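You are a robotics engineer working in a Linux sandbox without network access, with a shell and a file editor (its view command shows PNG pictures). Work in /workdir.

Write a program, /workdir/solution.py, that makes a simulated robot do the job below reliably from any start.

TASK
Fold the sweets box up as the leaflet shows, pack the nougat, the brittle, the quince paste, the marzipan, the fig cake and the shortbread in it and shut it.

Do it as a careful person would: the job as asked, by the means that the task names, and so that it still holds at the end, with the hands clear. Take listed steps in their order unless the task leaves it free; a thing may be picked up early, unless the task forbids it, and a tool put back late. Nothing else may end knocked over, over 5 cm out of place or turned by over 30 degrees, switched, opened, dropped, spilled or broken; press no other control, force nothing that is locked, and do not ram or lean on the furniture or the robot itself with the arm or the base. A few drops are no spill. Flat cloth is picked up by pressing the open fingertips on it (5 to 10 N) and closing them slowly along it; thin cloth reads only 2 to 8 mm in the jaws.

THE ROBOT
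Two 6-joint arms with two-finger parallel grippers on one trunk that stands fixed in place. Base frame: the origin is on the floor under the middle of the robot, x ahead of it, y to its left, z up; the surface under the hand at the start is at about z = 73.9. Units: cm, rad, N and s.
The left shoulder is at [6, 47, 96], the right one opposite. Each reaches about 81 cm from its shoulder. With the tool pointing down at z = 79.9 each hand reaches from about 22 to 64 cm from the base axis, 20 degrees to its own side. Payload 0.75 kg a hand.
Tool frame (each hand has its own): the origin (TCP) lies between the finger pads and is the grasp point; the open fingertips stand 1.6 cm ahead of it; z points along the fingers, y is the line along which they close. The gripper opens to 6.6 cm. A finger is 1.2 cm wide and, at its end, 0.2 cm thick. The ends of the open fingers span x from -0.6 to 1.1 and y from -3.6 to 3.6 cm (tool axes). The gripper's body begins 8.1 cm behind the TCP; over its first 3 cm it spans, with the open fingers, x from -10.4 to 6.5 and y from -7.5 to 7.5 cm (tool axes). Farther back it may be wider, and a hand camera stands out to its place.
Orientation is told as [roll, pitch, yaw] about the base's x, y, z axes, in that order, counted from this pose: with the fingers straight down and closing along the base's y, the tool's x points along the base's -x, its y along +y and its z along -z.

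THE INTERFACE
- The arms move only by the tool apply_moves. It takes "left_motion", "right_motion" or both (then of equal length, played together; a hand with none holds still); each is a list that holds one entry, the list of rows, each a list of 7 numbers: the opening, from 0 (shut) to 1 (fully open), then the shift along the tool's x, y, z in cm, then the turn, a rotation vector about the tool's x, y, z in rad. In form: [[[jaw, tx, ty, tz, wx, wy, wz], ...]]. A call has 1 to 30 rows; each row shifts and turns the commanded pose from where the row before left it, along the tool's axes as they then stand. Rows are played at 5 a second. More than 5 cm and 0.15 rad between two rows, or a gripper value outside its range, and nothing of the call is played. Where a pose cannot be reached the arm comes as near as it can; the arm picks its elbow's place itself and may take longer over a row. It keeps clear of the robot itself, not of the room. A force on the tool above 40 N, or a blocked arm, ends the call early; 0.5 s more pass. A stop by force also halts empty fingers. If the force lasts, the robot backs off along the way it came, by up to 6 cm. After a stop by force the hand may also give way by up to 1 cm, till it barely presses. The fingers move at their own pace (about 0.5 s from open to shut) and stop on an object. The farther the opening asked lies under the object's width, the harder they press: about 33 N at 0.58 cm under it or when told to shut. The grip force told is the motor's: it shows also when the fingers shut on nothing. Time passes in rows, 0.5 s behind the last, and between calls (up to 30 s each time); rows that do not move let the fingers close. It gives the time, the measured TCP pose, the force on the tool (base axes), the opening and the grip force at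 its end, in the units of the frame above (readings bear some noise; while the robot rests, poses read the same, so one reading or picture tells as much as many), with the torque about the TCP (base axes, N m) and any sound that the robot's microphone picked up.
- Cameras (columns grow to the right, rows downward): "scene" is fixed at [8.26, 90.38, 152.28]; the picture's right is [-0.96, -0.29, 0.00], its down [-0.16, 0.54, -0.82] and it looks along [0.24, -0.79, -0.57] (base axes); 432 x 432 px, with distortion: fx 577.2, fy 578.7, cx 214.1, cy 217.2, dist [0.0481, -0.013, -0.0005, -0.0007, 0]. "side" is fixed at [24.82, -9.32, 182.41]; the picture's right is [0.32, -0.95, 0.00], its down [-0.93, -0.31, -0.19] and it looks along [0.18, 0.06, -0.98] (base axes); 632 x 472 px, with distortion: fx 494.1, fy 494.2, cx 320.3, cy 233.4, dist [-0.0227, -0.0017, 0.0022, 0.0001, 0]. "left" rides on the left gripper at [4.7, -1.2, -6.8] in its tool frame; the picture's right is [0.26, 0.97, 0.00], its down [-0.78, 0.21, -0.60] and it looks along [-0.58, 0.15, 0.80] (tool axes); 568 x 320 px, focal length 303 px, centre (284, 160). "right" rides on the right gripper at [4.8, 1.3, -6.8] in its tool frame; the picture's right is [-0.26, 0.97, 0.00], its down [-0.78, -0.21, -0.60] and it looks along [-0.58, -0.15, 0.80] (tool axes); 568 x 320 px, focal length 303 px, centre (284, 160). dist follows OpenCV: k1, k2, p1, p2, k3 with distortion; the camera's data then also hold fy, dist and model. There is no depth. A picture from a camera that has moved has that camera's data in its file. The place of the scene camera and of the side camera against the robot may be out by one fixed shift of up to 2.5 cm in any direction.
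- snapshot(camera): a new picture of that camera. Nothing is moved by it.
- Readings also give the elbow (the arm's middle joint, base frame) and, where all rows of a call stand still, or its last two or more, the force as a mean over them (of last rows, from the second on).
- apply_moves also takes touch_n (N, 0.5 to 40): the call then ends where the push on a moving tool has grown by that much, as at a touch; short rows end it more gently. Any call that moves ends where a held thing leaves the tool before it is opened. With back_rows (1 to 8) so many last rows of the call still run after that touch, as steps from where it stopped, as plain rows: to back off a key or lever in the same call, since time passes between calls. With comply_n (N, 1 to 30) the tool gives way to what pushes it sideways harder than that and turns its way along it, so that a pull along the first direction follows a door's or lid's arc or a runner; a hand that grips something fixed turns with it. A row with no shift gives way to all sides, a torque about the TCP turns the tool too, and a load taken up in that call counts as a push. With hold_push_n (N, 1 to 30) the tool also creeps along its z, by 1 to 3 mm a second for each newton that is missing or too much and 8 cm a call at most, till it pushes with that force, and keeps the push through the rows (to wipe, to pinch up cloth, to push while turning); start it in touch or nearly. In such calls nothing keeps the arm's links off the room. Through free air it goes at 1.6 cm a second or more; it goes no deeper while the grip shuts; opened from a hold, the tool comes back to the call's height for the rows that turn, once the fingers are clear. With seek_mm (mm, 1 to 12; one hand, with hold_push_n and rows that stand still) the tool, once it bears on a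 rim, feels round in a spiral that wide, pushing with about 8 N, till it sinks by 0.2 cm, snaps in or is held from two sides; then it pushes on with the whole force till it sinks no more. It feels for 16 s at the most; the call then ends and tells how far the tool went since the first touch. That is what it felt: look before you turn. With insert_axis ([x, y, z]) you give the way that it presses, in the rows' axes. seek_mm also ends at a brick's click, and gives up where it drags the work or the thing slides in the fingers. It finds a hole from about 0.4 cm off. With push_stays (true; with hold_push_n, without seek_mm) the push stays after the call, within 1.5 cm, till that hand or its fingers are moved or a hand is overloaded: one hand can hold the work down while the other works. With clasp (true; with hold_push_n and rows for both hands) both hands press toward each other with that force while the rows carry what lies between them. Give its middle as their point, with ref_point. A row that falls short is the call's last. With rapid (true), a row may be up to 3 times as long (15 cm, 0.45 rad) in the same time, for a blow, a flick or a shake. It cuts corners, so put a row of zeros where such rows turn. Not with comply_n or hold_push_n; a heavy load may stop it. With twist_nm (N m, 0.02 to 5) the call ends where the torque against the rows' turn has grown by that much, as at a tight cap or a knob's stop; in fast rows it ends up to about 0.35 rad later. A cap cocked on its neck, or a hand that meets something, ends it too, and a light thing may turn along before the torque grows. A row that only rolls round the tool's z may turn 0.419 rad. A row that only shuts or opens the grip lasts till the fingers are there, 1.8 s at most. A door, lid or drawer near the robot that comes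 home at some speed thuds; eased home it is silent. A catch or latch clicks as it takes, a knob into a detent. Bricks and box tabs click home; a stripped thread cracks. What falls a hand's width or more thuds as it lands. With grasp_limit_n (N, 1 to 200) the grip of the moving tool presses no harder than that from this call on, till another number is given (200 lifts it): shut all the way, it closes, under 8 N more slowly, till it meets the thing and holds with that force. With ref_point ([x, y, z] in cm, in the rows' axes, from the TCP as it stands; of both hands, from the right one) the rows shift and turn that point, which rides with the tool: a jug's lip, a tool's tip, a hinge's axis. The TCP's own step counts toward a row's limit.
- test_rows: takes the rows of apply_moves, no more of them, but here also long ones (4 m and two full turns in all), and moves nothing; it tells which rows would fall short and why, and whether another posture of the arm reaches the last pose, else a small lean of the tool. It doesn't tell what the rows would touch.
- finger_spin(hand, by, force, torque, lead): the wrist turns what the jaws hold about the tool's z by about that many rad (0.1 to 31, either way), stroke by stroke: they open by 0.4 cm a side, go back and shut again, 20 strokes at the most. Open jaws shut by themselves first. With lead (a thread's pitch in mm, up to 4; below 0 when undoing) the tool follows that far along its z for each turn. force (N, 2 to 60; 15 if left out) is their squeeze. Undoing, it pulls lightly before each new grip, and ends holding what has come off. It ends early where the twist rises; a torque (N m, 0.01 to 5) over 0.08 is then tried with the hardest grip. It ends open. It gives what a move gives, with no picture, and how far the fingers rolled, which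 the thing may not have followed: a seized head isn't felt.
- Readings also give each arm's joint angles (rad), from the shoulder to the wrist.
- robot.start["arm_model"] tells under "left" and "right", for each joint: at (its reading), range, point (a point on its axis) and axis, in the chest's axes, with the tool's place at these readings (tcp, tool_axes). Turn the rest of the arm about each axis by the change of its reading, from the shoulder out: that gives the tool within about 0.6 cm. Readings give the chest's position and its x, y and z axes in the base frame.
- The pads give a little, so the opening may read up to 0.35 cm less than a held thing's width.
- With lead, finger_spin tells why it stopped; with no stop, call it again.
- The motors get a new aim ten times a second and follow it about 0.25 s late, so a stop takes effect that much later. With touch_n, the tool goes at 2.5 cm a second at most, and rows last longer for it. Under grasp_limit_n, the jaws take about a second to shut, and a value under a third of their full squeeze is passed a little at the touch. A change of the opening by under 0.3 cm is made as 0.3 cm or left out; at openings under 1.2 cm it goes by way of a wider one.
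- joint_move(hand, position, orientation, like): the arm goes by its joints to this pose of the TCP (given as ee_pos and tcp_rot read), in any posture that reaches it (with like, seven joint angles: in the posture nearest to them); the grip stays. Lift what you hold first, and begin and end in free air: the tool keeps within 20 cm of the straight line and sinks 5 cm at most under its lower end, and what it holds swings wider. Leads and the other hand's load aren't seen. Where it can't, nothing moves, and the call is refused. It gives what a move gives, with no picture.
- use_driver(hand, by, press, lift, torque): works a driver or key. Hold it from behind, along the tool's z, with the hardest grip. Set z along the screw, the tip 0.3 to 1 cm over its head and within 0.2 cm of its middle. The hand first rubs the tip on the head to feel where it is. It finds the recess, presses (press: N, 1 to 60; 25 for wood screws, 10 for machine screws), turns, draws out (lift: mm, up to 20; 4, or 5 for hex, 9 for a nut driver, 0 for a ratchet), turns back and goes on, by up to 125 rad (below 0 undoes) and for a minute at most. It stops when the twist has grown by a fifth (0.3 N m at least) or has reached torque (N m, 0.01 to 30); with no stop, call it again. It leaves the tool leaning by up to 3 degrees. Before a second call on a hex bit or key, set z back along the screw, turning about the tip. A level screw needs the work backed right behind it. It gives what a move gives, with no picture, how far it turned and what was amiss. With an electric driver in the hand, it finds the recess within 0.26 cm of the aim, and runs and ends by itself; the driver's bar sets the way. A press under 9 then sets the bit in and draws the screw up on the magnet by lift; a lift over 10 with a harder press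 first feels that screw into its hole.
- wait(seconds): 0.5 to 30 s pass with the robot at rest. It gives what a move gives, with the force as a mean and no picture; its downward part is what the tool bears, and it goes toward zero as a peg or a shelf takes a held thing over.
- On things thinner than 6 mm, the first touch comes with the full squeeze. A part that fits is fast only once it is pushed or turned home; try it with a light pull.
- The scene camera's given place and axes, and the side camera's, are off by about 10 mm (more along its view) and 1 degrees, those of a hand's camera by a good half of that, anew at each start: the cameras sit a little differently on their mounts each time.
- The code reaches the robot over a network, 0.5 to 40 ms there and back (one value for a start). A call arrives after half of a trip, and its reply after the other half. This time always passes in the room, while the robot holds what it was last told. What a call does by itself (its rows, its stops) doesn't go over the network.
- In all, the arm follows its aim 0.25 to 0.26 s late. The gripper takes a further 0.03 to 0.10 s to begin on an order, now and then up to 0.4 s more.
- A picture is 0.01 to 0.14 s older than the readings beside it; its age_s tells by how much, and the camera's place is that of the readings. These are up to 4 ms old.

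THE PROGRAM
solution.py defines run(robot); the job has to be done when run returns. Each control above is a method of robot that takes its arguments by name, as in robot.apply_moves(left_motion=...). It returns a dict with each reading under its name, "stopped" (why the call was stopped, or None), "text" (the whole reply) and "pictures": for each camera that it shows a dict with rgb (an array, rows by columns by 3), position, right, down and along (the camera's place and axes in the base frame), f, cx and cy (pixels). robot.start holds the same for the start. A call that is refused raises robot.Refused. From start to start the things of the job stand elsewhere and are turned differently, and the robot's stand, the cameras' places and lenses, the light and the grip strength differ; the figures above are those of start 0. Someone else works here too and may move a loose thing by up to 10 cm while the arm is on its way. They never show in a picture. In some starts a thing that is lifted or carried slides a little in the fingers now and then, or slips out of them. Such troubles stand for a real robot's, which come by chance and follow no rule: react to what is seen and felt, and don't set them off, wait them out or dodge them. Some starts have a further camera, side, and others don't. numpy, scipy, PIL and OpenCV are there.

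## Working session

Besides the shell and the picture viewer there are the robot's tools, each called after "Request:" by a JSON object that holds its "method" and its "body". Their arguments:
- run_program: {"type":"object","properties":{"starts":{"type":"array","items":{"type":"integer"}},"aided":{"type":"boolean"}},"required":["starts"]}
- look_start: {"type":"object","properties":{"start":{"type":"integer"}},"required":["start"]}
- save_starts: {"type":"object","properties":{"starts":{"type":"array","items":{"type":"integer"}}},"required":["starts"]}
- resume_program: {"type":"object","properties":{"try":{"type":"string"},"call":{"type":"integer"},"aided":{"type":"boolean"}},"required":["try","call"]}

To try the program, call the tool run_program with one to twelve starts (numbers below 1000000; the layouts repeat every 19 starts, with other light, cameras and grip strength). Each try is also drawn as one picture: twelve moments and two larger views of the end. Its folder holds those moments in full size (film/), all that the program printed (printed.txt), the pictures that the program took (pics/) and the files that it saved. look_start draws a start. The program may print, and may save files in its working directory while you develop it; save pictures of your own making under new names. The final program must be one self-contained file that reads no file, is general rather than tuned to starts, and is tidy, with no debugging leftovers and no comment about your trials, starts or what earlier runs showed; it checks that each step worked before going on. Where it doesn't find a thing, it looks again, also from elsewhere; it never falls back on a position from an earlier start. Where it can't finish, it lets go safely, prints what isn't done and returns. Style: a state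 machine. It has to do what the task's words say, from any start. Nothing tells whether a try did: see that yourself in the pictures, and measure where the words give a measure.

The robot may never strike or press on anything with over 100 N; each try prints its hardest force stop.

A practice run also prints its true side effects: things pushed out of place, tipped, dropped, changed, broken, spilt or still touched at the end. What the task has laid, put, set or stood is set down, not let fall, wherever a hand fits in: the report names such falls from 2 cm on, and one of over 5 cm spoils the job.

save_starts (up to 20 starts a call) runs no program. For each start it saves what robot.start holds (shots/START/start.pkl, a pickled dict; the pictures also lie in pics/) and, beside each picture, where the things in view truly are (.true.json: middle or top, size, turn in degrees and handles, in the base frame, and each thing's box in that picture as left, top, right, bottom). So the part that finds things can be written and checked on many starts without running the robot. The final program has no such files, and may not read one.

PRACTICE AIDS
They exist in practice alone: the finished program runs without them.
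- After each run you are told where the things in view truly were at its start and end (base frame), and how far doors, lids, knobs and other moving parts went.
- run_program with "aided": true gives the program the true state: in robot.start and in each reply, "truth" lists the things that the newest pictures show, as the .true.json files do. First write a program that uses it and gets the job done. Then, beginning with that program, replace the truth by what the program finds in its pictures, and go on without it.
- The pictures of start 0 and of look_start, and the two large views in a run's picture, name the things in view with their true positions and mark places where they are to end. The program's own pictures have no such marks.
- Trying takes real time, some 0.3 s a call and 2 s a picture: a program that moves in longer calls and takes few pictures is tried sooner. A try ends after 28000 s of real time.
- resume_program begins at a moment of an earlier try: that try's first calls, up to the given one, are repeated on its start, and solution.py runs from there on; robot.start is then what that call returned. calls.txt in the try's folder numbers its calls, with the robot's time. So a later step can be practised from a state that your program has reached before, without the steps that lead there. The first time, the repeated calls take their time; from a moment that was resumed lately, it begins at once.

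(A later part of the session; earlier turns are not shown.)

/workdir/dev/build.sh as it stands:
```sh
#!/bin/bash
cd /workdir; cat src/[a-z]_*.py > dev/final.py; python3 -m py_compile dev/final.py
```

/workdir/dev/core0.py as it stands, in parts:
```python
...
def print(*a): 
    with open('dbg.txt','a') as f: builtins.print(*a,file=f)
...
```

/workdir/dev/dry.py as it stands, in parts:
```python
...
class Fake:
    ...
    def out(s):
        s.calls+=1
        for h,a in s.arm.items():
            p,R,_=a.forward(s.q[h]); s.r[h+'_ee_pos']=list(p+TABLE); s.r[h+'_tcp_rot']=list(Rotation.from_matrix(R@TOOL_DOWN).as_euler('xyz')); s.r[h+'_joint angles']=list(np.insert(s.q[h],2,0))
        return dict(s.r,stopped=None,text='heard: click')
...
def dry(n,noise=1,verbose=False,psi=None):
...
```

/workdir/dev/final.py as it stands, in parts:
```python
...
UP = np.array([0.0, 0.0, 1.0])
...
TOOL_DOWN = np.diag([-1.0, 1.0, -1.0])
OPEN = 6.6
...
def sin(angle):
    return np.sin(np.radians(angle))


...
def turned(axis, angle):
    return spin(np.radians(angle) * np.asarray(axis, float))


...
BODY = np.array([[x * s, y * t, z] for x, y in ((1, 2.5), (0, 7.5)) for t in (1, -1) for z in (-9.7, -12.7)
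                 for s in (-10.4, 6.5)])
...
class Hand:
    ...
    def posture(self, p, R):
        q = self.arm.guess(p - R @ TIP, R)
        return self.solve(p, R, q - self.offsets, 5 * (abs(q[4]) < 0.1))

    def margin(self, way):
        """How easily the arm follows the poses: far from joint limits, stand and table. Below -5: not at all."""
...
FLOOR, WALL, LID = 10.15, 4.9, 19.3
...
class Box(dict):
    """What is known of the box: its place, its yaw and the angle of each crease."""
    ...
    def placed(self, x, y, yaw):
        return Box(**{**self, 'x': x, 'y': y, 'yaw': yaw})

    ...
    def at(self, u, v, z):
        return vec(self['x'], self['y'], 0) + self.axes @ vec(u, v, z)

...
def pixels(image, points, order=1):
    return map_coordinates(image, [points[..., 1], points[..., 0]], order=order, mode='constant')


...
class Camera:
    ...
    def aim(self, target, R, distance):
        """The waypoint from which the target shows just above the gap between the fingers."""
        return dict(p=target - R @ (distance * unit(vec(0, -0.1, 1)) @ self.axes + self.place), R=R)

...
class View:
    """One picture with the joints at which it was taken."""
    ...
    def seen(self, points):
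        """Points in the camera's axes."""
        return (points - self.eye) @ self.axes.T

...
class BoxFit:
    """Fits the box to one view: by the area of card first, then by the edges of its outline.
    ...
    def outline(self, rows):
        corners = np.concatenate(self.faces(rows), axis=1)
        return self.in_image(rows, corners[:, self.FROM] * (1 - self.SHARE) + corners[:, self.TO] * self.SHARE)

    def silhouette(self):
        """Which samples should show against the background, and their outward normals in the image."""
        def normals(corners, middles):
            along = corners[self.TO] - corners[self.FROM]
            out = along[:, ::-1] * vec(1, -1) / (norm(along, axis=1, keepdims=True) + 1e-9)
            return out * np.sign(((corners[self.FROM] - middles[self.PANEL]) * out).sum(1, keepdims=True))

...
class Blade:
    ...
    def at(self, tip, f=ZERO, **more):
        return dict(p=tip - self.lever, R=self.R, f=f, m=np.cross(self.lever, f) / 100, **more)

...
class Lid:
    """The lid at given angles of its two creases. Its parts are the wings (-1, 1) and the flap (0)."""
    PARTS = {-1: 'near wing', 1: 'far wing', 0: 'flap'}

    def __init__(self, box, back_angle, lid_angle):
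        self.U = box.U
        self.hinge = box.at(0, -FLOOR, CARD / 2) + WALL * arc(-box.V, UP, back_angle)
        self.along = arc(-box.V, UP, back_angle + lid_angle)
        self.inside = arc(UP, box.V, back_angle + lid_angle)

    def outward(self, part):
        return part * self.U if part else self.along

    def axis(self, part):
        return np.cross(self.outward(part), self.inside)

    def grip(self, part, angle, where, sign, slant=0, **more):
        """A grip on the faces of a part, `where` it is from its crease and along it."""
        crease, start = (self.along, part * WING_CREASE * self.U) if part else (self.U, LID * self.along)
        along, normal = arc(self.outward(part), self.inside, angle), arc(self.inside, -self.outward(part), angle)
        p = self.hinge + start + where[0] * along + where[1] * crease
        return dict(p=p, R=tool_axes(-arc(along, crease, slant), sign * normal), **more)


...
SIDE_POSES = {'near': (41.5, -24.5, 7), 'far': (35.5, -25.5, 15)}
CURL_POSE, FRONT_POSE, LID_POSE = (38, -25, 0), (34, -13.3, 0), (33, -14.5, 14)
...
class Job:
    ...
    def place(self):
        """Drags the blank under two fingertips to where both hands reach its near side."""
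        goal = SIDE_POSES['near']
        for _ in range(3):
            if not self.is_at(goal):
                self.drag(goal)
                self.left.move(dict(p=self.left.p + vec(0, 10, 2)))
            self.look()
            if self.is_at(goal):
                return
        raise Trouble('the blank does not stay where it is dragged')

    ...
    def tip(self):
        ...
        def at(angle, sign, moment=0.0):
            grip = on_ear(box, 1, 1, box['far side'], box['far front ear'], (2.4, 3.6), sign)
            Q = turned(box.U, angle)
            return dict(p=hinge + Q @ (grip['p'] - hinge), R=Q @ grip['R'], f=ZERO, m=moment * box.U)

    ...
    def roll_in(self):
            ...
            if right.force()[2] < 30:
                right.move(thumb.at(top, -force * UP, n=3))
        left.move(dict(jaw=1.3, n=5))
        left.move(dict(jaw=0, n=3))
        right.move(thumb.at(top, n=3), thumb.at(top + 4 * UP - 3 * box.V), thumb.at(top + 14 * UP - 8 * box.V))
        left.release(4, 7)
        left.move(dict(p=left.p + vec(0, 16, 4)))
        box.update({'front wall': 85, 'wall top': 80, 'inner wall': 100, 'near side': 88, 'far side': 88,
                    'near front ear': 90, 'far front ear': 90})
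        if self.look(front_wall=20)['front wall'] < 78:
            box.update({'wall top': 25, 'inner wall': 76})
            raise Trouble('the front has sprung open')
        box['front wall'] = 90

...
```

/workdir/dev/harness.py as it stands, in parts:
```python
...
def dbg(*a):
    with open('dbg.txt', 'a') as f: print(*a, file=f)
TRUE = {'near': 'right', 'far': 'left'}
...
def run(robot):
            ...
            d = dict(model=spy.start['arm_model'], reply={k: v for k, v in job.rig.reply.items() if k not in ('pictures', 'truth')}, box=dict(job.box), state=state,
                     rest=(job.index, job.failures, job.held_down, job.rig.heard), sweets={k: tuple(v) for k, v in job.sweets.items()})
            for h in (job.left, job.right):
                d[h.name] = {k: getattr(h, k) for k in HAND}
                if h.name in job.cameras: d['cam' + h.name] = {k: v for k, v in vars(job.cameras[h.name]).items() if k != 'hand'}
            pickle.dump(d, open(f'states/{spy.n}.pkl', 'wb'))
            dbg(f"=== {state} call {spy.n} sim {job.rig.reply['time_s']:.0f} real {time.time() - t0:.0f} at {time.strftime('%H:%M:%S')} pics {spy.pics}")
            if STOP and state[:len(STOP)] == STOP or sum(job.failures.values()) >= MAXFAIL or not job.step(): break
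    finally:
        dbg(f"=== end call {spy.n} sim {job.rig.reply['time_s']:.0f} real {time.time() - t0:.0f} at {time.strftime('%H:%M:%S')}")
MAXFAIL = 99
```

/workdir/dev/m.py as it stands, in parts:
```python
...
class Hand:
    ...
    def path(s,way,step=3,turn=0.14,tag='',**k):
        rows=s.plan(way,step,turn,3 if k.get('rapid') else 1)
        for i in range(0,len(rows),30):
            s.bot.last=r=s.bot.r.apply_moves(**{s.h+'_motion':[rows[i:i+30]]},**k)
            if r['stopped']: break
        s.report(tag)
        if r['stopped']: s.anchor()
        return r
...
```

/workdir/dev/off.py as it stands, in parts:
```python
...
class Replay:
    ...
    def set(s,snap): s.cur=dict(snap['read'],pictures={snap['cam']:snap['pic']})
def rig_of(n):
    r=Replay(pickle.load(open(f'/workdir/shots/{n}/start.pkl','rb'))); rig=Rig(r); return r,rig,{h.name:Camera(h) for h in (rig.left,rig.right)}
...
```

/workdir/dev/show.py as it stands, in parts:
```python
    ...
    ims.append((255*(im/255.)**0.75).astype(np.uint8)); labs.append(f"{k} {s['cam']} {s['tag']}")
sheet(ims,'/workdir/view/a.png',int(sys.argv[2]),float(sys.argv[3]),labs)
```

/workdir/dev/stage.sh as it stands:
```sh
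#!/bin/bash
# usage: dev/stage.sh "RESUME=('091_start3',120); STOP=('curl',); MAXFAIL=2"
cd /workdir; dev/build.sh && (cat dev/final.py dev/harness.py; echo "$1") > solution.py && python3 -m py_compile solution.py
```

```bash
cd /workdir && python3 - <<'E'
s=open('dev/harness.py').read()
s=s.replace("with open('dbg.txt', 'a') as f: print(*a, file=f)","with open('dbg.txt', 'a') as f: f.write(' '.join(map(str, a)) + '\\n')")
s=s.replace("    finally:\n","    except Exception as e:\n        dbg(traceback.format_exc()); print('CRASH', repr(e))\n    finally:\n")
open('dev/harness.py','w').write(s)
E
dev/stage.sh "STOP=('fold_side','near'); MAXFAIL=2"
mkdir -p /tmp/t && cd /tmp/t && rm -rf * && cat > t.py <<'E'
import sys; sys.path.insert(0,'/workdir/dev')
import dry, runpy
f=dry.Fake(3)
def snap(camera):
    r=f.out(); r['pictures']={camera:f.start['pictures'][camera]}; return r
f.snapshot=snap
runpy.run_path('/workdir/solution.py')['run'](f)
E
timeout 300 python3 t.py; tail -12 dbg.txt | cut -c1-250
```

```text
('survey',): the views of the blank do not agree
('survey',): the views of the blank do not agree
37 38s picture.jump r[  5.3 -31.5  36. ] F[ 1  0 -1] j6.6  heard: click
39 40s park.jump r[-21.4 -18.7  24.1] F[ 1  0 -1] j6.6  heard: click
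40 42s picture.jump l[ 4.9 15.4 27.6] F[0 0 0] j6.6  heard: click
42 44s picture.jump l[15.2 14.9 12.2] F[0 0 0] j6.6  heard: click
44 46s picture.jump l[ 8.6 13.3 13.9] F[0 0 0] j6.6  heard: click
46 48s park.jump l[18.4 55.2 20.2] F[0 0 0] j6.6  heard: click
   calibrated [0, 0] 6 [ 42.49 -21.24  28.88] | TRUE   [0. 0. 0. 0. 0. 0.] [0. 0. 0. 0. 0. 0.]
!!! ('survey',): the views of the blank do not agree
47 49s let_go.release r[-21.4 -18.7  24.1]e[-0.3  0.1  0.1] F[ 1  0 -1] j6.6  heard: click
48 51s let_go.release l[18.4 55.2 20.2]e[-0.1 -0.   0.2] F[0 0 0] j6.6  heard: click
=== ('survey',) call 48 sim 51 real 6 at 14:32:00 pics 20
=== end call 48 sim 51 real 6 at 14:32:00
numpy/_core/fromnumeric.py:3860: RuntimeWarning: Mean of empty slice.
  return _methods._mean(a, axis=axis, dtype=dtype,
numpy/_core/_methods.py:136: RuntimeWarning: invalid value encountered in divide
  ret = um.true_divide(
```

Request:
{"method": "run_program", "body": {"starts": [3,17,8,11], "aided": true}}

```text
start 3: the program ran to its end; ended at 88 s after 70 calls; force stops 0; side effects: sweets box inner is still touched; picture: runs/092_start3/film.png
truly, at the start (base frame, cm): sweets box middle [36.7, -13.3, 74.0], turned 180.0 degrees; nougat middle [32.1, 12.3, 74.8], turned 1.0 degrees; sweets box inside top [36.7, -13.5, 74.2], turned 180.0 degrees; brittle middle [31.9, 22.7, 74.8], turned 2.0 degrees; quince paste middle [42.2, 12.4, 74.8], turned 9.0 degrees; marzipan middle [42.3, 19.7, 74.8], turned 23.0 degrees; fig cake middle [57.0, 9.4, 74.8], turned -31.0 degrees; shortbread middle [53.8, 22.6, 74.8], turned 1.0 degrees; sweets box left side middle [49.3, -13.3, 74.0], turned to 0.0 degrees (shut 90.0, open 0.0); sweets box front wall middle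 [36.7, -0.7, 74.0], turned to -0.0 degrees (shut 90.0, open 0.0); sweets box back wall middle [36.6, -25.9, 74.0], turned to -0.0 degrees (shut 90.0, open 0.0); sweets box wall top middle [36.7, 2.1, 74.0], turned to -0.0 degrees (shut 90.0, open 0.0); sweets box left front ear middle [49.3, -0.6, 74.0], turned to -0.0 degrees (shut 90.0, open 0.0); sweets box right side middle [24.1, -13.3, 74.0], turned to 0.0 degrees (shut 90.0, open 0.0); sweets box left back ear middle [49.2, -25.9, 74.0], turned to 0.0 degrees (shut 90.0, open 0.0); sweets box inner wall middle [36.7, 4.8, 74.0], turned to 0.0 degrees (shut 90.0, open 0.0)
truly, at the end (base frame, cm): sweets box middle [41.9, -23.1, 74.1], turned -174.0 degrees; nougat middle [32.1, 12.3, 74.8], turned 1.0 degrees; sweets box inside top [41.9, -23.3, 74.2], turned -174.0 degrees; brittle middle [31.9, 22.7, 74.8], turned 2.0 degrees; quince paste middle [42.2, 12.4, 74.8], turned 9.0 degrees; marzipan middle [42.3, 19.7, 74.8], turned 23.0 degrees; fig cake middle [57.0, 9.4, 74.8], turned -31.0 degrees; shortbread middle [53.8, 22.6, 74.8], turned 1.0 degrees; sweets box inner wall middle [40.0, -5.1, 74.0], turned to 0.2 degrees (shut 90.0, open 0.0); sweets box wall top middle [40.3, -7.8, 74.0], turned to -0.2 degrees (shut 90.0, open 0.0); sweets box right front ear middle [28.0, -11.8, 74.1], turned to 0.3 degrees (shut 90.0, open 0.0); sweets box front wall middle [40.6, -10.6, 74.1], turned to 0.0 degrees (shut 90.0, open 0.0); sweets box right side middle [29.4, -24.4, 74.1], turned to 0.1 degrees (shut 90.0, open 0.0); sweets box left front ear middle [53.1, -9.1, 74.1], turned to 0.3 degrees (shut 90.0, open 0.0); sweets box right back ear middle [30.6, -36.0, 76.1], turned to 48.2 degrees (shut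 90.0, open 0.0); sweets box back wall middle [43.2, -35.7, 74.1], turned to -0.2 degrees (shut 90.0, open 0.0)
truly, parts that move: sweets box left side turns from 90 (shut) to 0 (open) degrees: 0 at the start, 0 to 0 on the way, 0 at the end; sweets box front wall turns from 90 (shut) to 0 (open) degrees: -0 at the start, -0 to -0 on the way, 0 at the end; sweets box back wall turns from 90 (shut) to 0 (open) degrees: -0 at the start, -0.2 to -0 on the way, -0.2 at the end; sweets box wall top turns from 90 (shut) to 0 (open) degrees: -0 at the start, -0.2 to 0.1 on the way, -0.2 at the end; sweets box left front ear turns from 90 (shut) to 0 (open) degrees: -0 at the start, -0 to 0.3 on the way, 0.3 at the end; sweets box right side turns from 90 (shut) to 0 (open) degrees: 0 at the start, 0 to 0.1 on the way, 0.1 at the end; sweets box left back ear turns from 90 (shut) to 0 (open) degrees: 0 at the start, 0 to 0 on the way, 0 at the end; sweets box inner wall turns from 90 (shut) to 0 (open) degrees: 0 at the start, 0 to 0.2 on the way, 0.2 at the end

start 17: the program ran to its end; ended at 90 s after 70 calls; force stops 0; side effects: sweets box inner is still touched; picture: runs/092_start17/film.png
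truly, at the start (base frame, cm): sweets box middle [41.2, -15.1, 74.0], turned -179.0 degrees; nougat middle [28.4, 10.8, 74.8], turned 5.0 degrees; sweets box inside top [41.2, -15.3, 74.2], turned -179.0 degrees; brittle middle [29.3, 21.3, 74.8], turned -24.0 degrees; quince paste middle [39.0, 9.9, 74.8], turned -4.0 degrees; marzipan middle [40.4, 23.0, 74.8], turned -30.0 degrees; fig cake middle [56.7, 9.2, 74.8], turned 20.0 degrees; shortbread middle [48.5, 11.5, 74.8], turned 36.0 degrees; sweets box inner wall middle [40.9, 3.0, 74.0], turned to 0.0 degrees (shut 90.0, open 0.0); sweets box right side middle [28.6, -15.4, 74.0], turned to 0.0 degrees (shut 90.0, open 0.0); sweets box wall top middle [40.9, 0.3, 74.0], turned to -0.0 degrees (shut 90.0, open 0.0); sweets box right front ear middle [28.4, -2.6, 74.0], turned to -0.0 degrees (shut 90.0, open 0.0); sweets box front wall middle [41.0, -2.5, 74.0], turned to -0.0 degrees (shut 90.0, open 0.0); sweets box right back ear middle [28.8, -27.9, 74.0], turned to 0.0 degrees (shut 90.0, open 0.0); sweets box back wall middle [41.4, -27.8, 74.0], turned to -0.0 degrees (shut 90.0, open 0.0); sweets box left side middle [53.8, -14.9, 74.0], turned to 0.0 degrees (shut 90.0, open 0.0)
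truly, at the end (base frame, cm): sweets box middle [42.3, -24.0, 74.1], turned -174.0 degrees; nougat middle [28.4, 10.8, 74.8], turned 5.0 degrees; sweets box inside top [42.3, -24.2, 74.2], turned -174.0 degrees; brittle middle [29.3, 21.3, 74.8], turned -24.0 degrees; quince paste middle [39.0, 9.9, 74.8], turned -4.0 degrees; marzipan middle [40.4, 23.0, 74.8], turned -30.0 degrees; fig cake middle [56.7, 9.2, 74.8], turned 20.0 degrees; shortbread middle [48.5, 11.5, 74.8], turned 36.0 degrees; sweets box inner wall middle [40.5, -6.0, 74.0], turned to 0.2 degrees (shut 90.0, open 0.0); sweets box wall top middle [40.8, -8.7, 74.0], turned to -0.2 degrees (shut 90.0, open 0.0); sweets box right front ear middle [28.5, -12.6, 74.1], turned to 0.5 degrees (shut 90.0, open 0.0); sweets box front wall middle [41.1, -11.5, 74.1], turned to 0.0 degrees (shut 90.0, open 0.0); sweets box left front ear middle [53.6, -10.1, 74.1], turned to 0.5 degrees (shut 90.0, open 0.0); sweets box right side middle [29.8, -25.3, 74.1], turned to 0.1 degrees (shut 90.0, open 0.0); sweets box right back ear middle [30.9, -36.8, 76.1], turned to 48.7 degrees (shut 90.0, open 0.0); sweets box back wall middle [43.5, -36.6, 74.1], turned to -0.1 degrees (shut 90.0, open 0.0)
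truly, parts that move: sweets box inner wall turns from 90 (shut) to 0 (open) degrees: 0 at the start, 0 to 0.2 on the way, 0.2 at the end; sweets box right side turns from 90 (shut) to 0 (open) degrees: 0 at the start, 0 to 0.1 on the way, 0.1 at the end; sweets box wall top turns from 90 (shut) to 0 (open) degrees: -0 at the start, -0.2 to 0.2 on the way, -0.2 at the end; sweets box right front ear turns from 90 (shut) to 0 (open) degrees: -0 at the start, -0 to 0.5 on the way, 0.5 at the end; sweets box front wall turns from 90 (shut) to 0 (open) degrees: -0 at the start, -0 to -0 on the way, 0 at the end; sweets box right back ear turns from 90 (shut) to 0 (open) degrees: 0 at the start, 0 to 48.7 on the way, 48.7 at the end; sweets box back wall turns from 90 (shut) to 0 (open) degrees: -0 at the start, -0.1 to -0 on the way, -0.1 at the end; sweets box left side turns from 90 (shut) to 0 (open) degrees: 0 at the start, 0 to 0 on the way, 0 at the end

start 8: the program ran to its end; ended at 89 s after 70 calls; force stops 0; side effects: sweets box inner is still touched; picture: runs/092_start8/film.png
truly, at the start (base frame, cm): sweets box middle [37.7, -15.0, 74.0], turned 156.0 degrees; nougat middle [30.6, 12.1, 74.8], turned -17.0 degrees; sweets box inside top [37.6, -15.2, 74.2], turned 156.0 degrees; brittle middle [30.3, 20.0, 74.8], turned 24.0 degrees; quince paste middle [44.3, 13.0, 74.8], turned 7.0 degrees; marzipan middle [41.7, 23.3, 74.8], turned -5.0 degrees; fig cake middle [56.6, 4.9, 74.8], turned 5.0 degrees; shortbread middle [60.6, 12.4, 74.8], turned 24.0 degrees; sweets box right side middle [26.2, -9.9, 74.0], turned to 0.0 degrees (shut 90.0, open 0.0); sweets box front wall middle [42.9, -3.5, 74.0], turned to -0.0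 degrees (shut 90.0, open 0.0); sweets box right front ear middle [31.4, 1.8, 74.0], turned to -0.0 degrees (shut 90.0, open 0.0); sweets box wall top middle [44.0, -1.0, 74.0], turned to -0.0 degrees (shut 90.0, open 0.0); sweets box inner wall middle [45.1, 1.5, 74.0], turned to 0.0 degrees (shut 90.0, open 0.0); sweets box back wall middle [32.5, -26.5, 74.0], turned to -0.0 degrees (shut 90.0, open 0.0); sweets box right back ear middle [21.1, -21.4, 74.0], turned to 0.0 degrees (shut 90.0, open 0.0); sweets box left side middle [49.2, -20.2, 74.0], turned to 0.0 degrees (shut 90.0, open 0.0)
truly, at the end (base frame, cm): sweets box middle [41.5, -23.6, 74.1], turned -176.0 degrees; nougat middle [30.6, 12.1, 74.8], turned -17.0 degrees; sweets box inside top [41.5, -23.7, 74.2], turned -176.0 degrees; brittle middle [30.3, 20.0, 74.8], turned 24.0 degrees; quince paste middle [44.3, 13.0, 74.8], turned 7.0 degrees; marzipan middle [41.7, 23.3, 74.8], turned -5.0 degrees; fig cake middle [56.6, 4.9, 74.8], turned 5.0 degrees; shortbread middle [60.6, 12.4, 74.8], turned 24.0 degrees; sweets box inner wall middle [40.3, -5.5, 74.0], turned to 0.2 degrees (shut 90.0, open 0.0); sweets box wall top middle [40.5, -8.2, 74.0], turned to -0.2 degrees (shut 90.0, open 0.0); sweets box right front ear middle [28.1, -11.7, 74.1], turned to 0.3 degrees (shut 90.0, open 0.0); sweets box front wall middle [40.7, -11.0, 74.1], turned to 0.0 degrees (shut 90.0, open 0.0); sweets box right side middle [28.9, -24.4, 74.1], turned to 0.0 degrees (shut 90.0, open 0.0); sweets box left front ear middle [53.2, -10.0, 74.1], turned to 0.3 degrees (shut 90.0, open 0.0); sweets box right back ear middle [29.7, -36.1, 76.1], turned to 47.9 degrees (shut 90.0, open 0.0); sweets box back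 wall middle [42.4, -36.2, 74.1], turned to -0.1 degrees (shut 90.0, open 0.0)
truly, parts that move: sweets box right side turns from 90 (shut) to 0 (open) degrees: 0 at the start, 0 to 0 on the way, 0 at the end; sweets box front wall turns from 90 (shut) to 0 (open) degrees: -0 at the start, -0 to -0 on the way, 0 at the end; sweets box right front ear turns from 90 (shut) to 0 (open) degrees: -0 at the start, -0 to 0.3 on the way, 0.3 at the end; sweets box wall top turns from 90 (shut) to 0 (open) degrees: -0 at the start, -0.2 to 0.1 on the way, -0.2 at the end; sweets box inner wall turns from 90 (shut) to 0 (open) degrees: 0 at the start, 0 to 0.2 on the way, 0.2 at the end; sweets box back wall turns from 90 (shut) to 0 (open) degrees: -0 at the start, -0.1 to -0 on the way, -0.1 at the end; sweets box right back ear turns from 90 (shut) to 0 (open) degrees: 0 at the start, 0 to 47.9 on the way, 47.9 at the end; sweets box left side turns from 90 (shut) to 0 (open) degrees: 0 at the start, 0 to 0 on the way, 0 at the end

start 11: the program ran to its end; ended at 18 s after 22 calls; force stops 0; side effects: none; picture: runs/092_start11/film.png
truly, at the start (base frame, cm): sweets box middle [43.2, -22.4, 74.0], turned 167.0 degrees; nougat middle [34.8, 7.4, 74.8], turned 17.0 degrees; sweets box inside top [43.2, -22.6, 74.2], turned 167.0 degrees; brittle middle [33.7, 17.9, 74.8], turned -10.0 degrees; quince paste middle [47.7, 9.6, 74.8], turned -9.0 degrees; marzipan middle [45.9, 20.5, 74.8], turned 16.0 degrees; fig cake middle [57.8, 1.8, 74.8], turned -29.0 degrees; shortbread middle [58.5, 17.5, 74.8], turned 28.0 degrees; sweets box right side middle [30.9, -19.5, 74.0], turned to 0.0 degrees (shut 90.0, open 0.0); sweets box right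 front ear middle [33.9, -7.1, 74.0], turned to -0.0 degrees (shut 90.0, open 0.0); sweets box front wall middle [46.1, -10.1, 74.0], turned to -0.0 degrees (shut 90.0, open 0.0); sweets box wall top middle [46.7, -7.4, 74.0], turned to -0.0 degrees (shut 90.0, open 0.0); sweets box right back ear middle [28.1, -31.8, 74.0], turned to 0.0 degrees (shut 90.0, open 0.0); sweets box inner wall middle [47.4, -4.7, 74.0], turned to 0.0 degrees (shut 90.0, open 0.0); sweets box back wall middle [40.4, -34.7, 74.0], turned to -0.0 degrees (shut 90.0, open 0.0); sweets box left side middle [55.5, -25.3, 74.0], turned to 0.0 degrees (shut 90.0, open 0.0)
truly, at the end (base frame, cm): sweets box middle [43.2, -22.4, 74.0], turned 167.0 degrees; nougat middle [34.8, 7.4, 74.8], turned 17.0 degrees; sweets box inside top [43.2, -22.6, 74.2], turned 167.0 degrees; brittle middle [33.7, 17.9, 74.8], turned -10.0 degrees; quince paste middle [47.7, 9.6, 74.8], turned -9.0 degrees; marzipan middle [45.9, 20.5, 74.8], turned 16.0 degrees; fig cake middle [57.8, 1.8, 74.8], turned -29.0 degrees; shortbread middle [58.5, 17.5, 74.8], turned 28.0 degrees; sweets box right front ear middle [33.9, -7.1, 74.0], turned to -0.0 degrees (shut 90.0, open 0.0); sweets box wall top middle [46.7, -7.4, 74.0], turned to -0.0 degrees (shut 90.0, open 0.0); sweets box front wall middle [46.1, -10.1, 74.0], turned to -0.0 degrees (shut 90.0, open 0.0); sweets box inner wall middle [47.4, -4.7, 74.0], turned to 0.0 degrees (shut 90.0, open 0.0); sweets box right side middle [30.9, -19.5, 74.0], turned to 0.0 degrees (shut 90.0, open 0.0); sweets box left front ear middle [58.4, -12.8, 74.0], turned to -0.0 degrees (shut 90.0, open 0.0); sweets box left side middle [55.5, -25.3, 74.0], turned to 0.0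 degrees (shut 90.0, open 0.0); sweets box right back ear middle [28.1, -31.8, 74.0], turned to 0.0 degrees (shut 90.0, open 0.0)
truly, parts that move: sweets box right side turns from 90 (shut) to 0 (open) degrees: 0 at the start, 0 to 0 on the way, 0 at the end; sweets box right front ear turns from 90 (shut) to 0 (open) degrees: -0 at the start, -0 to -0 on the way, -0 at the end; sweets box front wall turns from 90 (shut) to 0 (open) degrees: -0 at the start, -0 to -0 on the way, -0 at the end; sweets box wall top turns from 90 (shut) to 0 (open) degrees: -0 at the start, -0 to -0 on the way, -0 at the end; sweets box right back ear turns from 90 (shut) to 0 (open) degrees: 0 at the start, 0 to 0 on the way, 0 at the end; sweets box inner wall turns from 90 (shut) to 0 (open) degrees: 0 at the start, 0 to 0 on the way, 0 at the end; sweets box back wall turns from 90 (shut) to 0 (open) degrees: -0 at the start, -0 to -0 on the way, -0 at the end; sweets box left side turns from 90 (shut) to 0 (open) degrees: 0 at the start, 0 to 0 on the way, 0 at the end
('survey',): joint_move was refused: it found no way there; nothing moved
('survey',): joint_move was refused: it found no way there; nothing moved
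```

```bash
cd /workdir; for d in runs/092_*; do echo "## $d"; grep -E "===|fit|calib|!!!|REFUSED|Error" $d/dbg.txt | cut -c1-220; done
```

```text
## runs/092_start11
=== ('survey',) call 0 sim 0 real 0 at 14:32:28 pics 0
8 joint_move REFUSED it found no way there; nothing moved
!!! ('survey',): joint_move was refused: it found no way there; nothing moved
=== ('survey',) call 11 sim 9 real 11 at 14:32:38 pics 4
19 joint_move REFUSED it found no way there; nothing moved
!!! ('survey',): joint_move was refused: it found no way there; nothing moved
=== ('survey',) call 22 sim 18 real 21 at 14:32:48 pics 8
=== end call 22 sim 18 real 21 at 14:32:48
## runs/092_start17
=== ('survey',) call 0 sim 0 real 0 at 14:32:33 pics 0
   calibrated [6, 6] 12 [ 41.05 -14.66   1.87] | TRUE [41.2, -15.1] 1.0 t0  [-1.  -0.2  0.7 -0.1  3.1  1. ] [ 1.1 -0.1  0.  -0.8 -0.5  1.4]
=== ('place',) call 31 sim 36 real 42 at 14:33:15 pics 14
   fit 46 q1.00 n60 x=42.0 y=-23.5 y=6.0 | TRUE [42.1, -24.1] 5.0 t0 
=== ('raise_ear', 'near') call 46 sim 60 real 66 at 14:33:39 pics 15
   fit 48 q1.00 n59 x=42.0 y=-23.4 y=6.0 nbe=0.0 | TRUE [42.1, -24.1] 5.0 t0 
   fit 55 q1.00 n58 x=42.1 y=-23.5 y=6.1 nbe=0.0 | TRUE [42.1, -24.2] 5.0 t0 
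   fit 70 q0.97 n98 x=42.3 y=-23.5 y=6.6 nbe=40.0 | TRUE [42.3, -24.0] 6.0 t0 nbe=49
=== ('fold_side', 'near') call 70 sim 90 real 108 at 14:34:21 pics 18
=== end call 70 sim 90 real 108 at 14:34:21
## runs/092_start3
=== ('survey',) call 0 sim 0 real 0 at 14:32:30 pics 0
   calibrated [6, 6] 12 [ 36.34 -13.45  -0.28] | TRUE [36.7, -13.3] 0.0 t0  [-0.5  0.1 -0.   1.1  1.3  1.7] [-0.1 -0.3 -0.  -0.2  2.   0.6]
=== ('place',) call 31 sim 36 real 43 at 14:33:13 pics 14
   fit 46 q1.00 n43 x=41.3 y=-23.4 y=6.6 | TRUE [41.8, -23.3] 6.0 t0 
=== ('raise_ear', 'near') call 46 sim 60 real 69 at 14:33:38 pics 15
   fit 48 q1.00 n40 x=41.4 y=-23.3 y=6.5 nbe=0.0 | TRUE [41.8, -23.3] 6.0 t0 
   fit 55 q0.97 n39 x=41.4 y=-23.4 y=6.6 nbe=0.0 | TRUE [41.8, -23.3] 6.0 t0 
   fit 70 q0.95 n98 x=41.6 y=-23.1 y=6.3 nbe=40.0 | TRUE [41.9, -23.1] 6.0 t0 nbe=48
=== ('fold_side', 'near') call 70 sim 88 real 110 at 14:34:20 pics 18
=== end call 70 sim 88 real 110 at 14:34:20
## runs/092_start8
=== ('survey',) call 0 sim 0 real 0 at 14:32:31 pics 0
   calibrated [6, 6] 12 [ 37.8  -15.22 -23.97] | TRUE [37.7, -15.0] -24.0 t0  [-0.6 -0.1 -0.1  1.6  0.5  2. ] [-0.   0.3 -0.4 -0.6  0.8  1.7]
=== ('place',) call 31 sim 36 real 43 at 14:33:14 pics 14
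   fit 46 q0.62 n25 x=41.4 y=-23.7 y=4.9 | TRUE [41.5, -23.7] 4.0 t0 
=== ('raise_ear', 'near') call 46 sim 60 real 70 at 14:33:41 pics 15
   fit 48 q0.65 n26 x=41.4 y=-23.6 y=4.5 nbe=0.0 | TRUE [41.5, -23.7] 4.0 t0 
   fit 55 q0.62 n25 x=41.5 y=-23.6 y=4.5 nbe=0.0 | TRUE [41.5, -23.7] 4.0 t0 
   fit 70 q0.98 n92 x=41.5 y=-23.5 y=4.1 nbe=40.0 | TRUE [41.5, -23.6] 4.0 t0 nbe=48
=== ('fold_side', 'near') call 70 sim 89 real 112 at 14:34:23 pics 18
=== end call 70 sim 89 real 112 at 14:34:23
```

```bash
cd /workdir && cat dev/off.py dev/sheet.py; sed -n 1,14p runs/092_start11/dbg.txt | cut -c1-200; cat > dev/pics.py <<'E'
"""python3 dev/pics.py run:call ... -> view/a.png"""
import sys,pickle,glob,cv2,numpy as np
ims=[]
for a in sys.argv[1:]:
    r,c=a.split(':'); d=glob.glob(f'/workdir/runs/{r}')[0]
    for k in c.split(','):
        im=pickle.load(open(f'{d}/snaps/{k}.pkl','rb'))['pic']['rgb'].copy(); cv2.putText(im,f'{r}:{k}',(4,14),0,.5,(255,0,0),1); ims.append(im)
while len(ims)%2: ims.append(ims[0]*0)
cv2.imwrite('/workdir/view/a.png',np.vstack([np.hstack(ims[i:i+2]) for i in range(0,len(ims),2)])[...,::-1])
E
python3 dev/pics.py 092_start8:46,55,70 092_start17:55,70 092_start3:70
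```

```text
"""offline helpers: rebuild cameras/views from logs"""
import sys,pickle,time,cv2,numpy as np; sys.path.insert(0,'/workdir/dev')
from final import *
from sheet import sheet
np.set_printoptions(precision=2,suppress=True,linewidth=200,legacy='1.25')
class Replay:
    class Refused(Exception): pass
    def __init__(s,start): s.start=start; s.cur=start
    def snapshot(s,camera): return dict(s.cur,stopped=None,text='')
    def set(s,snap): s.cur=dict(snap['read'],pictures={snap['cam']:snap['pic']})
def rig_of(n):
    r=Replay(pickle.load(open(f'/workdir/shots/{n}/start.pkl','rb'))); rig=Rig(r); return r,rig,{h.name:Camera(h) for h in (rig.left,rig.right)}
def draw(fit,card=False):
    v=fit.view; im=np.clip(v.colour[:,:,::-1],0,255).astype(np.uint8).copy()
    if card: im=cv2.cvtColor((127+127*v.cardness).astype(np.uint8),cv2.COLOR_GRAY2BGR)
    sh,n=fit.silhouette(); P=fit.outline(fit.x[None])[0]; o,f=fit.edges(P,n,3)
    for p,s,g in zip(P,sh,f&(abs(o)<2)):
        if abs(p).max()<2000: cv2.circle(im,tuple(p.round().astype(int)),1 if s else 0,(0,255,0) if s and g else (0,0,255) if s else (255,128,0),-1)
    return im
import cv2, numpy as np, glob, os, sys
def sheet(files, out, cols, scale=1.0, labels=None):
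    ims=[]
    for i,f in enumerate(files):
        im=cv2.imread(f) if isinstance(f,str) else f
        if im is None: continue
        im=cv2.resize(im,None,fx=scale,fy=scale,interpolation=cv2.INTER_AREA if scale<1 else cv2.INTER_CUBIC)
        lab=labels[i] if labels else (f if isinstance(f,str) else str(i))
        cv2.putText(im,str(lab)[-40:],(3,14),0,0.45,(0,255,255),1)
        ims.append(im)
    H=max(i.shape[0] for i in ims); W=max(i.shape[1] for i in ims)
    rows=(len(ims)+cols-1)//cols
    S=np.zeros((rows*H,cols*W,3),np.uint8)
    for k,im in enumerate(ims):
        S[k//cols*H:k//cols*H+im.shape[0],k%cols*W:k%cols*W+im.shape[1]]=im
    cv2.imwrite(out,S)
if __name__=='__main__':
    sheet(sys.argv[4:],sys.argv[1],int(sys.argv[2]),float(sys.argv[3]))
=== ('survey',) call 0 sim 0 real 0 at 14:32:28 pics 0
3 2s park.jump l[31.9 36.1 19.6] F[ 4 -2  0] j6.59 
4 3s picture.jump r[ 24.6 -17.4  28.7] F[4 4 1] j6.59 
6 5s picture.jump r[-5.5 16.  14.4] F[-4 -5  1] j6.59 
8 joint_move REFUSED it found no way there; nothing moved
!!! ('survey',): joint_move was refused: it found no way there; nothing moved
9 7s let_go.release r[-6.9 15.8 17.8]e[-0.3 -0.1 -1.5] F[ 1  1 -3] j6.59 
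10 8s let_go.rise r[-6.8 15.9 22.4]e[-0.2 -0.1 -1.6] F[ 1  2 -3] j6.59 
11 9s let_go.release l[-24.7  55.3  19.6]e[-0.2  0.1 -0.4] F[ 3 -2  0] j6.59 
=== ('survey',) call 11 sim 9 real 11 at 14:32:38 pics 4
14 10s park.jump l[-24.7  55.3  19.6] F[ 2  0 -3] j6.59 
15 12s picture.jump r[-18.2   1.4  28.7] F[3 5 1] j6.59 
17 14s picture.jump r[-5.4 16.1 14.3] F[-3 -4  1] j6.59 
19 joint_move REFUSED it found no way there; nothing moved
```

View /workdir/view/a.png

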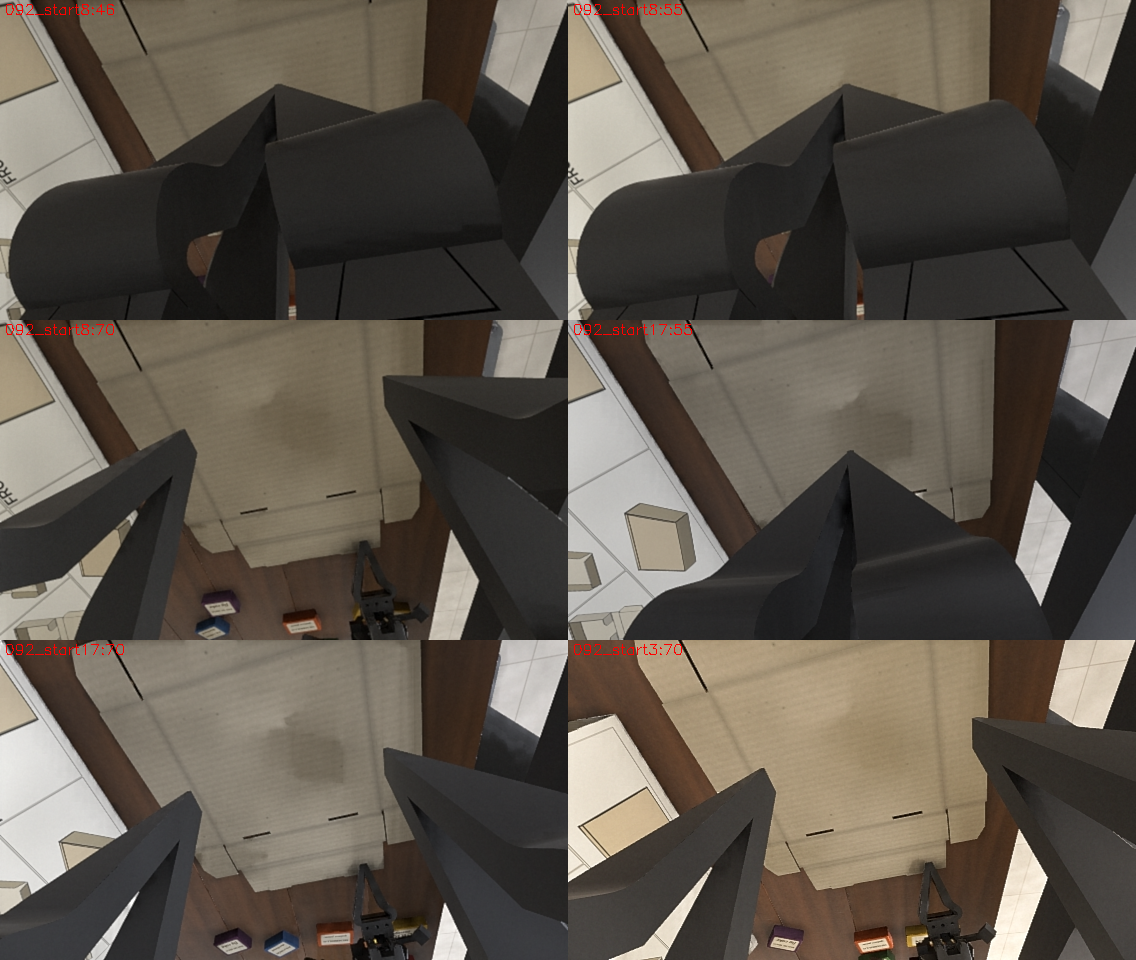

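```bash
cd /workdir && cat > dev/views.py <<'E'
"""predicted precision of candidate views for each look"""
import sys; sys.path.insert(0,'/workdir/dev')
from off import *
r,rig,cams=rig_of(17); cam=cams['right']; hand=rig.right; blank=np.zeros((*cam.shape,3),np.uint8)
def B(pose,**k): return Box(**{a.replace('_',' '):b for a,b in k.items()}).placed(*pose)
near=dict(near_side=80,near_back_ear=92,near_front_ear=83); far=dict(far_side=80,far_back_ear=92,far_front_ear=83); lid=dict(back_wall=21,lid=9)
front=dict(front_wall=90,wall_top=90,inner_wall=90); tray={**near,**far,**front,'near_side':89,'far_side':89}
S={'flat':(B(SIDE_POSES['near']),[]),
 'near ear':(B(SIDE_POSES['near'],near_back_ear=48),['near back ear']),
 'near side':(B(SIDE_POSES['near'],near_side=80),['near side','near back ear']),
 'near turned':(B(SIDE_POSES['near'],**near),['near side','near back ear','near front ear']),
 'far ear':(B(SIDE_POSES['far'],**near,far_back_ear=48),['far back ear']),
 'far side':(B(SIDE_POSES['far'],**near,far_side=80),['far side','far back ear']),
 'tipped':(B(CURL_POSE,**near,**far,**lid),['back wall','lid']),
 'curled':(B(CURL_POSE,**near,**far,**lid,front_wall=33),['front wall','inner wall']),
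 'creased':(B(FRONT_POSE,**near,**far,**lid,front_wall=23,inner_wall=74),['front wall','inner wall']),
 'rolled':(B(FRONT_POSE,**tray,**lid),['front wall']),
 'sprung':(B(FRONT_POSE,**near,**far,**lid,front_wall=52,wall_top=30,inner_wall=76),['front wall']),
 'lid':(B(LID_POSE,**tray,**lid),['back wall','lid','near wing','far wing']),
 'wings':(B(LID_POSE,**tray,**lid,near_wing=64,far_wing=64),['back wall','lid','near wing','far wing','flap']),
 'pressed':(B(LID_POSE,**tray,near_wing=64,far_wing=92,flap=84),['back wall','near wing','far wing','flap']),
 'lid up':(B(LID_POSE,**tray,back_wall=8,lid=20,near_wing=92,far_wing=92,flap=84),['back wall','lid']),
 'shut':(B(LID_POSE,**tray,back_wall=88,lid=90,near_wing=92,far_wing=92,flap=90),['back wall','lid','flap'])}
def predict(box,keys,az,u,v,dist,lean=0):
    R=turned(UP,box['yaw']+az)@turned(Y,lean)@TOOL_DOWN
    point=cam.aim(box.at(u,v,0),R,dist); body=point['p']+BODY@R.T
    lowest=15+(LID+WALL)*sin(min(90,box['back wall']+box['lid']))*.8*(box['back wall']<60)
    if point['p'][2]<lowest or not (body[:,0]<55+.35*body[:,2]).all(): return None
    if hand.margin([point])<.12: return None
    view=View(cam,blank,hand.posture(point['p'],R)[0],OPEN)
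    fit=BoxFit(view,box,dict(x=.8,y=.8,yaw=2.5,**{k:15 for k in keys})); nud=np.diag(fit.spread*1e-3)
    (shown,normals),P=fit.silhouette(),fit.outline(np.vstack([fit.x,fit.x+nud]))
    used=shown&(pixels(view.free,P[0],0)>0)
    J=((P[1:,used]-P[0,used])*normals[used]).sum(2).T/1e-3
    sd=np.sqrt(np.diag(np.linalg.inv(.6*J.T@J+np.eye(len(fit.x)))))*fit.spread
    return sd[:-6],used.sum(),point['p']
if __name__=='__main__':
  for name in sys.argv[1:] or S:
    box,keys=S[name]; out=[]
    for az in (-45,-20,0,20,45,70,90,110,135,180):
      for u in (-5,0,5):
        for v in ((-20,-15,-10) if 'near wing' in keys or name in('tipped','lid up') else (-8,-3,3)):
          for dist in (36,44,52):
            p=predict(box,keys,az,u,v,dist)
            if p: out.append((norm(p[0]/np.r_[.15,.15,.5,[2]*len(keys)])+20/(p[1]+1),az,u,v,dist,*p)); break
    out.sort(key=lambda o:o[0]); print(name,keys); seen=set()
    for o in out:
        if o[1] not in seen and len(seen)<4: seen.add(o[1]); print('   %.2f'%o[0],o[1:5],o[5],o[6],o[7].round())
E
(python3 dev/views.py flat 'near ear' 'near side' 'near turned' 'far ear' 'far side' tipped curled > /tmp/v1.txt &  python3 dev/views.py creased rolled sprung lid wings pressed 'lid up' shut > /tmp/v2.txt; wait); cat /tmp/v1.txt /tmp/v2.txt
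```

```text
flat []
   1.04 (0, -5, -3, 36) [0.06 0.11 0.18] 185 [ 23. -26.  22.]
   1.06 (20, -5, -8, 36) [0.07 0.11 0.18] 186 [ 24. -36.  22.]
   1.09 (-20, -5, 3, 36) [0.08 0.11 0.19] 146 [ 24. -16.  22.]
   1.09 (-45, -5, 3, 36) [0.1  0.09 0.2 ] 148 [ 28. -11.  22.]
near ear ['near back ear']
   1.21 (90, -5, -8, 36) [0.12 0.09 0.18 0.71] 168 [ 36. -47.  22.]
   1.23 (110, 5, -3, 36) [0.11 0.09 0.19 0.67] 145 [ 50. -40.  22.]
   1.25 (70, -5, -8, 36) [0.1  0.1  0.19 0.84] 176 [ 31. -45.  22.]
   1.26 (20, -5, -8, 36) [0.07 0.12 0.18 1.15] 187 [ 24. -36.  22.]
near side ['near side', 'near back ear']
   1.12 (0, 0, -3, 36) [0.07 0.11 0.18 0.59 0.65] 209 [ 28. -26.  22.]
   1.17 (-20, 0, 3, 36) [0.08 0.1  0.18 0.74 0.75] 210 [ 29. -15.  22.]
   1.17 (20, 0, 3, 36) [0.07 0.12 0.19 0.55 0.63] 197 [ 28. -24.  22.]
   1.25 (70, -5, -3, 36) [0.1  0.11 0.19 0.73 0.66] 218 [ 30. -40.  22.]
near turned ['near side', 'near back ear', 'near front ear']
   1.86 (180, 0, 3, 36) [0.09 0.13 0.25 1.17 1.27 1.63] 103 [ 55. -23.  22.]
   7.32 (110, 0, -8, 36) [ 0.13  0.08  0.19  0.56 13.51  4.41] 151 [ 45. -46.  22.]
   7.41 (90, 5, -3, 36) [ 0.12  0.07  0.19  0.73 13.51  4.84] 136 [ 45. -41.  22.]
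   7.58 (135, -5, -3, 36) [ 0.13  0.09  0.19  0.56 14.41  2.91] 136 [ 45. -39.  22.]
far ear ['far back ear']
   1.10 (90, -5, 3, 36) [0.09 0.08 0.2  0.64] 151 [ 30. -38.  22.]
   1.14 (0, 0, -8, 36) [0.07 0.1  0.18 1.01] 222 [ 24. -33.  22.]
   1.14 (20, 0, -3, 36) [0.07 0.1  0.19 0.98] 208 [ 23. -33.  22.]
   1.17 (70, 0, -3, 36) [0.1  0.09 0.19 0.7 ] 162 [ 32. -41.  22.]
far side ['far side', 'far back ear']
   1.20 (135, 5, -8, 36) [0.1  0.1  0.19 0.53 0.56] 185 [ 52. -42.  22.]
   1.27 (90, 5, -3, 36) [0.12 0.07 0.19 0.56 0.83] 139 [ 41. -41.  22.]
   1.28 (110, -5, -3, 36) [0.12 0.08 0.2  0.63 0.82] 129 [ 36. -43.  22.]
   1.34 (70, 5, -8, 36) [0.12 0.08 0.2  0.62 1.04] 141 [ 38. -45.  22.]
tipped ['back wall', 'lid']
   1.35 (70, 0, -15, 44) [0.13 0.09 0.18 0.81 0.93] 279 [ 28. -55.  29.]
   1.36 (90, 0, -15, 44) [0.14 0.08 0.18 0.75 0.9 ] 244 [ 33. -57.  29.]
   1.36 (110, 0, -15, 44) [0.14 0.08 0.18 0.74 0.89] 229 [ 40. -58.  29.]
   1.41 (135, -5, -15, 44) [0.14 0.09 0.19 0.68 0.81] 168 [ 42. -56.  29.]
curled ['front wall', 'inner wall']
   1.85 (-20, 0, 3, 44) [0.1  0.12 0.19 1.13 2.53] 235 [ 23. -12.  29.]
   2.00 (0, 0, 3, 44) [0.09 0.13 0.19 1.17 2.84] 217 [ 21. -17.  29.]
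   2.06 (-45, 5, 3, 44) [0.13 0.08 0.19 1.37 2.99] 197 [34. -6. 29.]
   2.37 (20, -5, 3, 44) [0.08 0.15 0.2  1.27 3.66] 208 [ 15. -24.  29.]
creased ['front wall', 'inner wall']
   1.38 (-20, 5, 3, 44) [0.1  0.11 0.18 0.91 1.2 ] 271 [24. -0. 29.]
   1.43 (-45, 0, -8, 44) [0.1  0.09 0.2  1.17 1.23] 172 [25. -6. 29.]
   1.53 (0, 0, 3, 44) [0.09 0.13 0.19 1.27 1.39] 271 [17. -6. 29.]
   1.57 (45, -5, -3, 44) [0.09 0.13 0.19 1.55 1.16] 218 [ 13. -25.  29.]
rolled ['front wall']
   1.08 (-45, -5, -8, 44) [0.1  0.09 0.19 0.33] 268 [20. -6. 29.]
   1.08 (0, 0, -3, 44) [0.08 0.11 0.19 0.33] 297 [ 17. -12.  29.]
   1.10 (-20, 5, -3, 44) [0.1  0.1  0.19 0.29] 292 [24. -6. 29.]
   1.17 (45, -5, -8, 44) [0.1  0.11 0.19 0.63] 280 [ 13. -30.  29.]
sprung ['front wall']
   1.16 (0, 0, -3, 44) [0.08 0.12 0.19 0.71] 257 [ 17. -12.  29.]
   1.19 (-20, -5, -8, 44) [0.09 0.12 0.2  0.7 ] 237 [ 14. -11.  29.]
   1.19 (-45, 0, -3, 44) [0.11 0.1  0.19 0.6 ] 205 [25. -1. 29.]
   1.27 (20, 0, 3, 44) [0.08 0.13 0.19 0.8 ] 238 [ 16. -12.  29.]
lid ['back wall', 'lid', 'near wing', 'far wing']
   1.71 (90, 0, -15, 44) [0.14 0.08 0.18 0.99 1.13 1.44 1.01] 294 [ 36. -47.  29.]
   1.74 (110, 0, -15, 44) [0.14 0.09 0.18 0.91 1.03 1.38 1.3 ] 261 [ 43. -46.  29.]
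   1.83 (135, -5, -20, 44) [0.15 0.11 0.19 1.   1.1  1.2  1.3 ] 201 [ 46. -48.  29.]
   1.84 (70, 0, -20, 44) [0.15 0.09 0.18 1.   1.14 1.42 1.51] 316 [ 31. -51.  29.]
wings ['back wall', 'lid', 'near wing', 'far wing', 'flap']
   1.73 (90, 0, -15, 44) [0.14 0.09 0.18 0.9  1.13 0.75 1.27 1.11] 288 [ 36. -47.  29.]
   1.89 (135, -5, -20, 44) [0.14 0.12 0.19 0.87 1.07 1.52 0.67 1.14] 196 [ 46. -48.  29.]
   1.92 (110, -5, -20, 44) [0.15 0.1  0.18 1.16 1.48 0.84 1.26 1.11] 245 [ 39. -52.  29.]
   2.10 (70, 5, -20, 44) [0.15 0.1  0.19 1.11 1.41 0.76 1.99 1.3 ] 199 [ 36. -50.  29.]
pressed ['back wall', 'near wing', 'far wing', 'flap']
   1.42 (90, -5, -20, 36) [0.14 0.07 0.19 0.34 0.84 1.09 0.51] 325 [ 33. -49.  22.]
   1.43 (20, 0, -15, 36) [0.1  0.11 0.19 0.35 0.51 1.25 0.9 ] 216 [ 24. -34.  22.]
   1.43 (70, 0, -15, 36) [0.13 0.08 0.22 0.35 0.9  0.97 0.65] 223 [ 32. -42.  22.]
   1.47 (45, -5, -10, 36) [0.11 0.11 0.2  0.29 0.5  1.52 0.68] 254 [ 21. -35.  22.]
lid up ['back wall', 'lid']
   1.35 (20, 5, -15, 44) [0.11 0.11 0.18 0.89 1.03] 280 [ 25. -34.  29.]
   1.42 (45, -5, -10, 44) [0.12 0.11 0.2  0.99 1.1 ] 326 [ 18. -38.  29.]
   1.44 (90, 0, -15, 44) [0.14 0.09 0.18 0.92 1.15] 348 [ 36. -47.  29.]
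   1.44 (110, 0, -15, 44) [0.14 0.1  0.18 0.9  1.13] 320 [ 43. -46.  29.]
shut ['back wall', 'lid', 'flap']
   7.55 (110, 5, -8, 36) [ 0.1   0.08  0.2   1.29  1.08 14.76] 358 [ 44. -34.  22.]
   7.62 (0, 0, 3, 36) [ 0.07  0.1   0.19  0.46  0.46 15.  ] 349 [ 18. -11.  22.]
   7.62 (70, -5, 3, 36) [ 0.1   0.09  0.18  0.25  0.32 15.  ] 334 [ 23. -26.  22.]
   7.62 (90, 0, -3, 36) [ 0.1   0.07  0.19  0.72  0.59 15.  ] 379 [ 34. -31.  22.]
```

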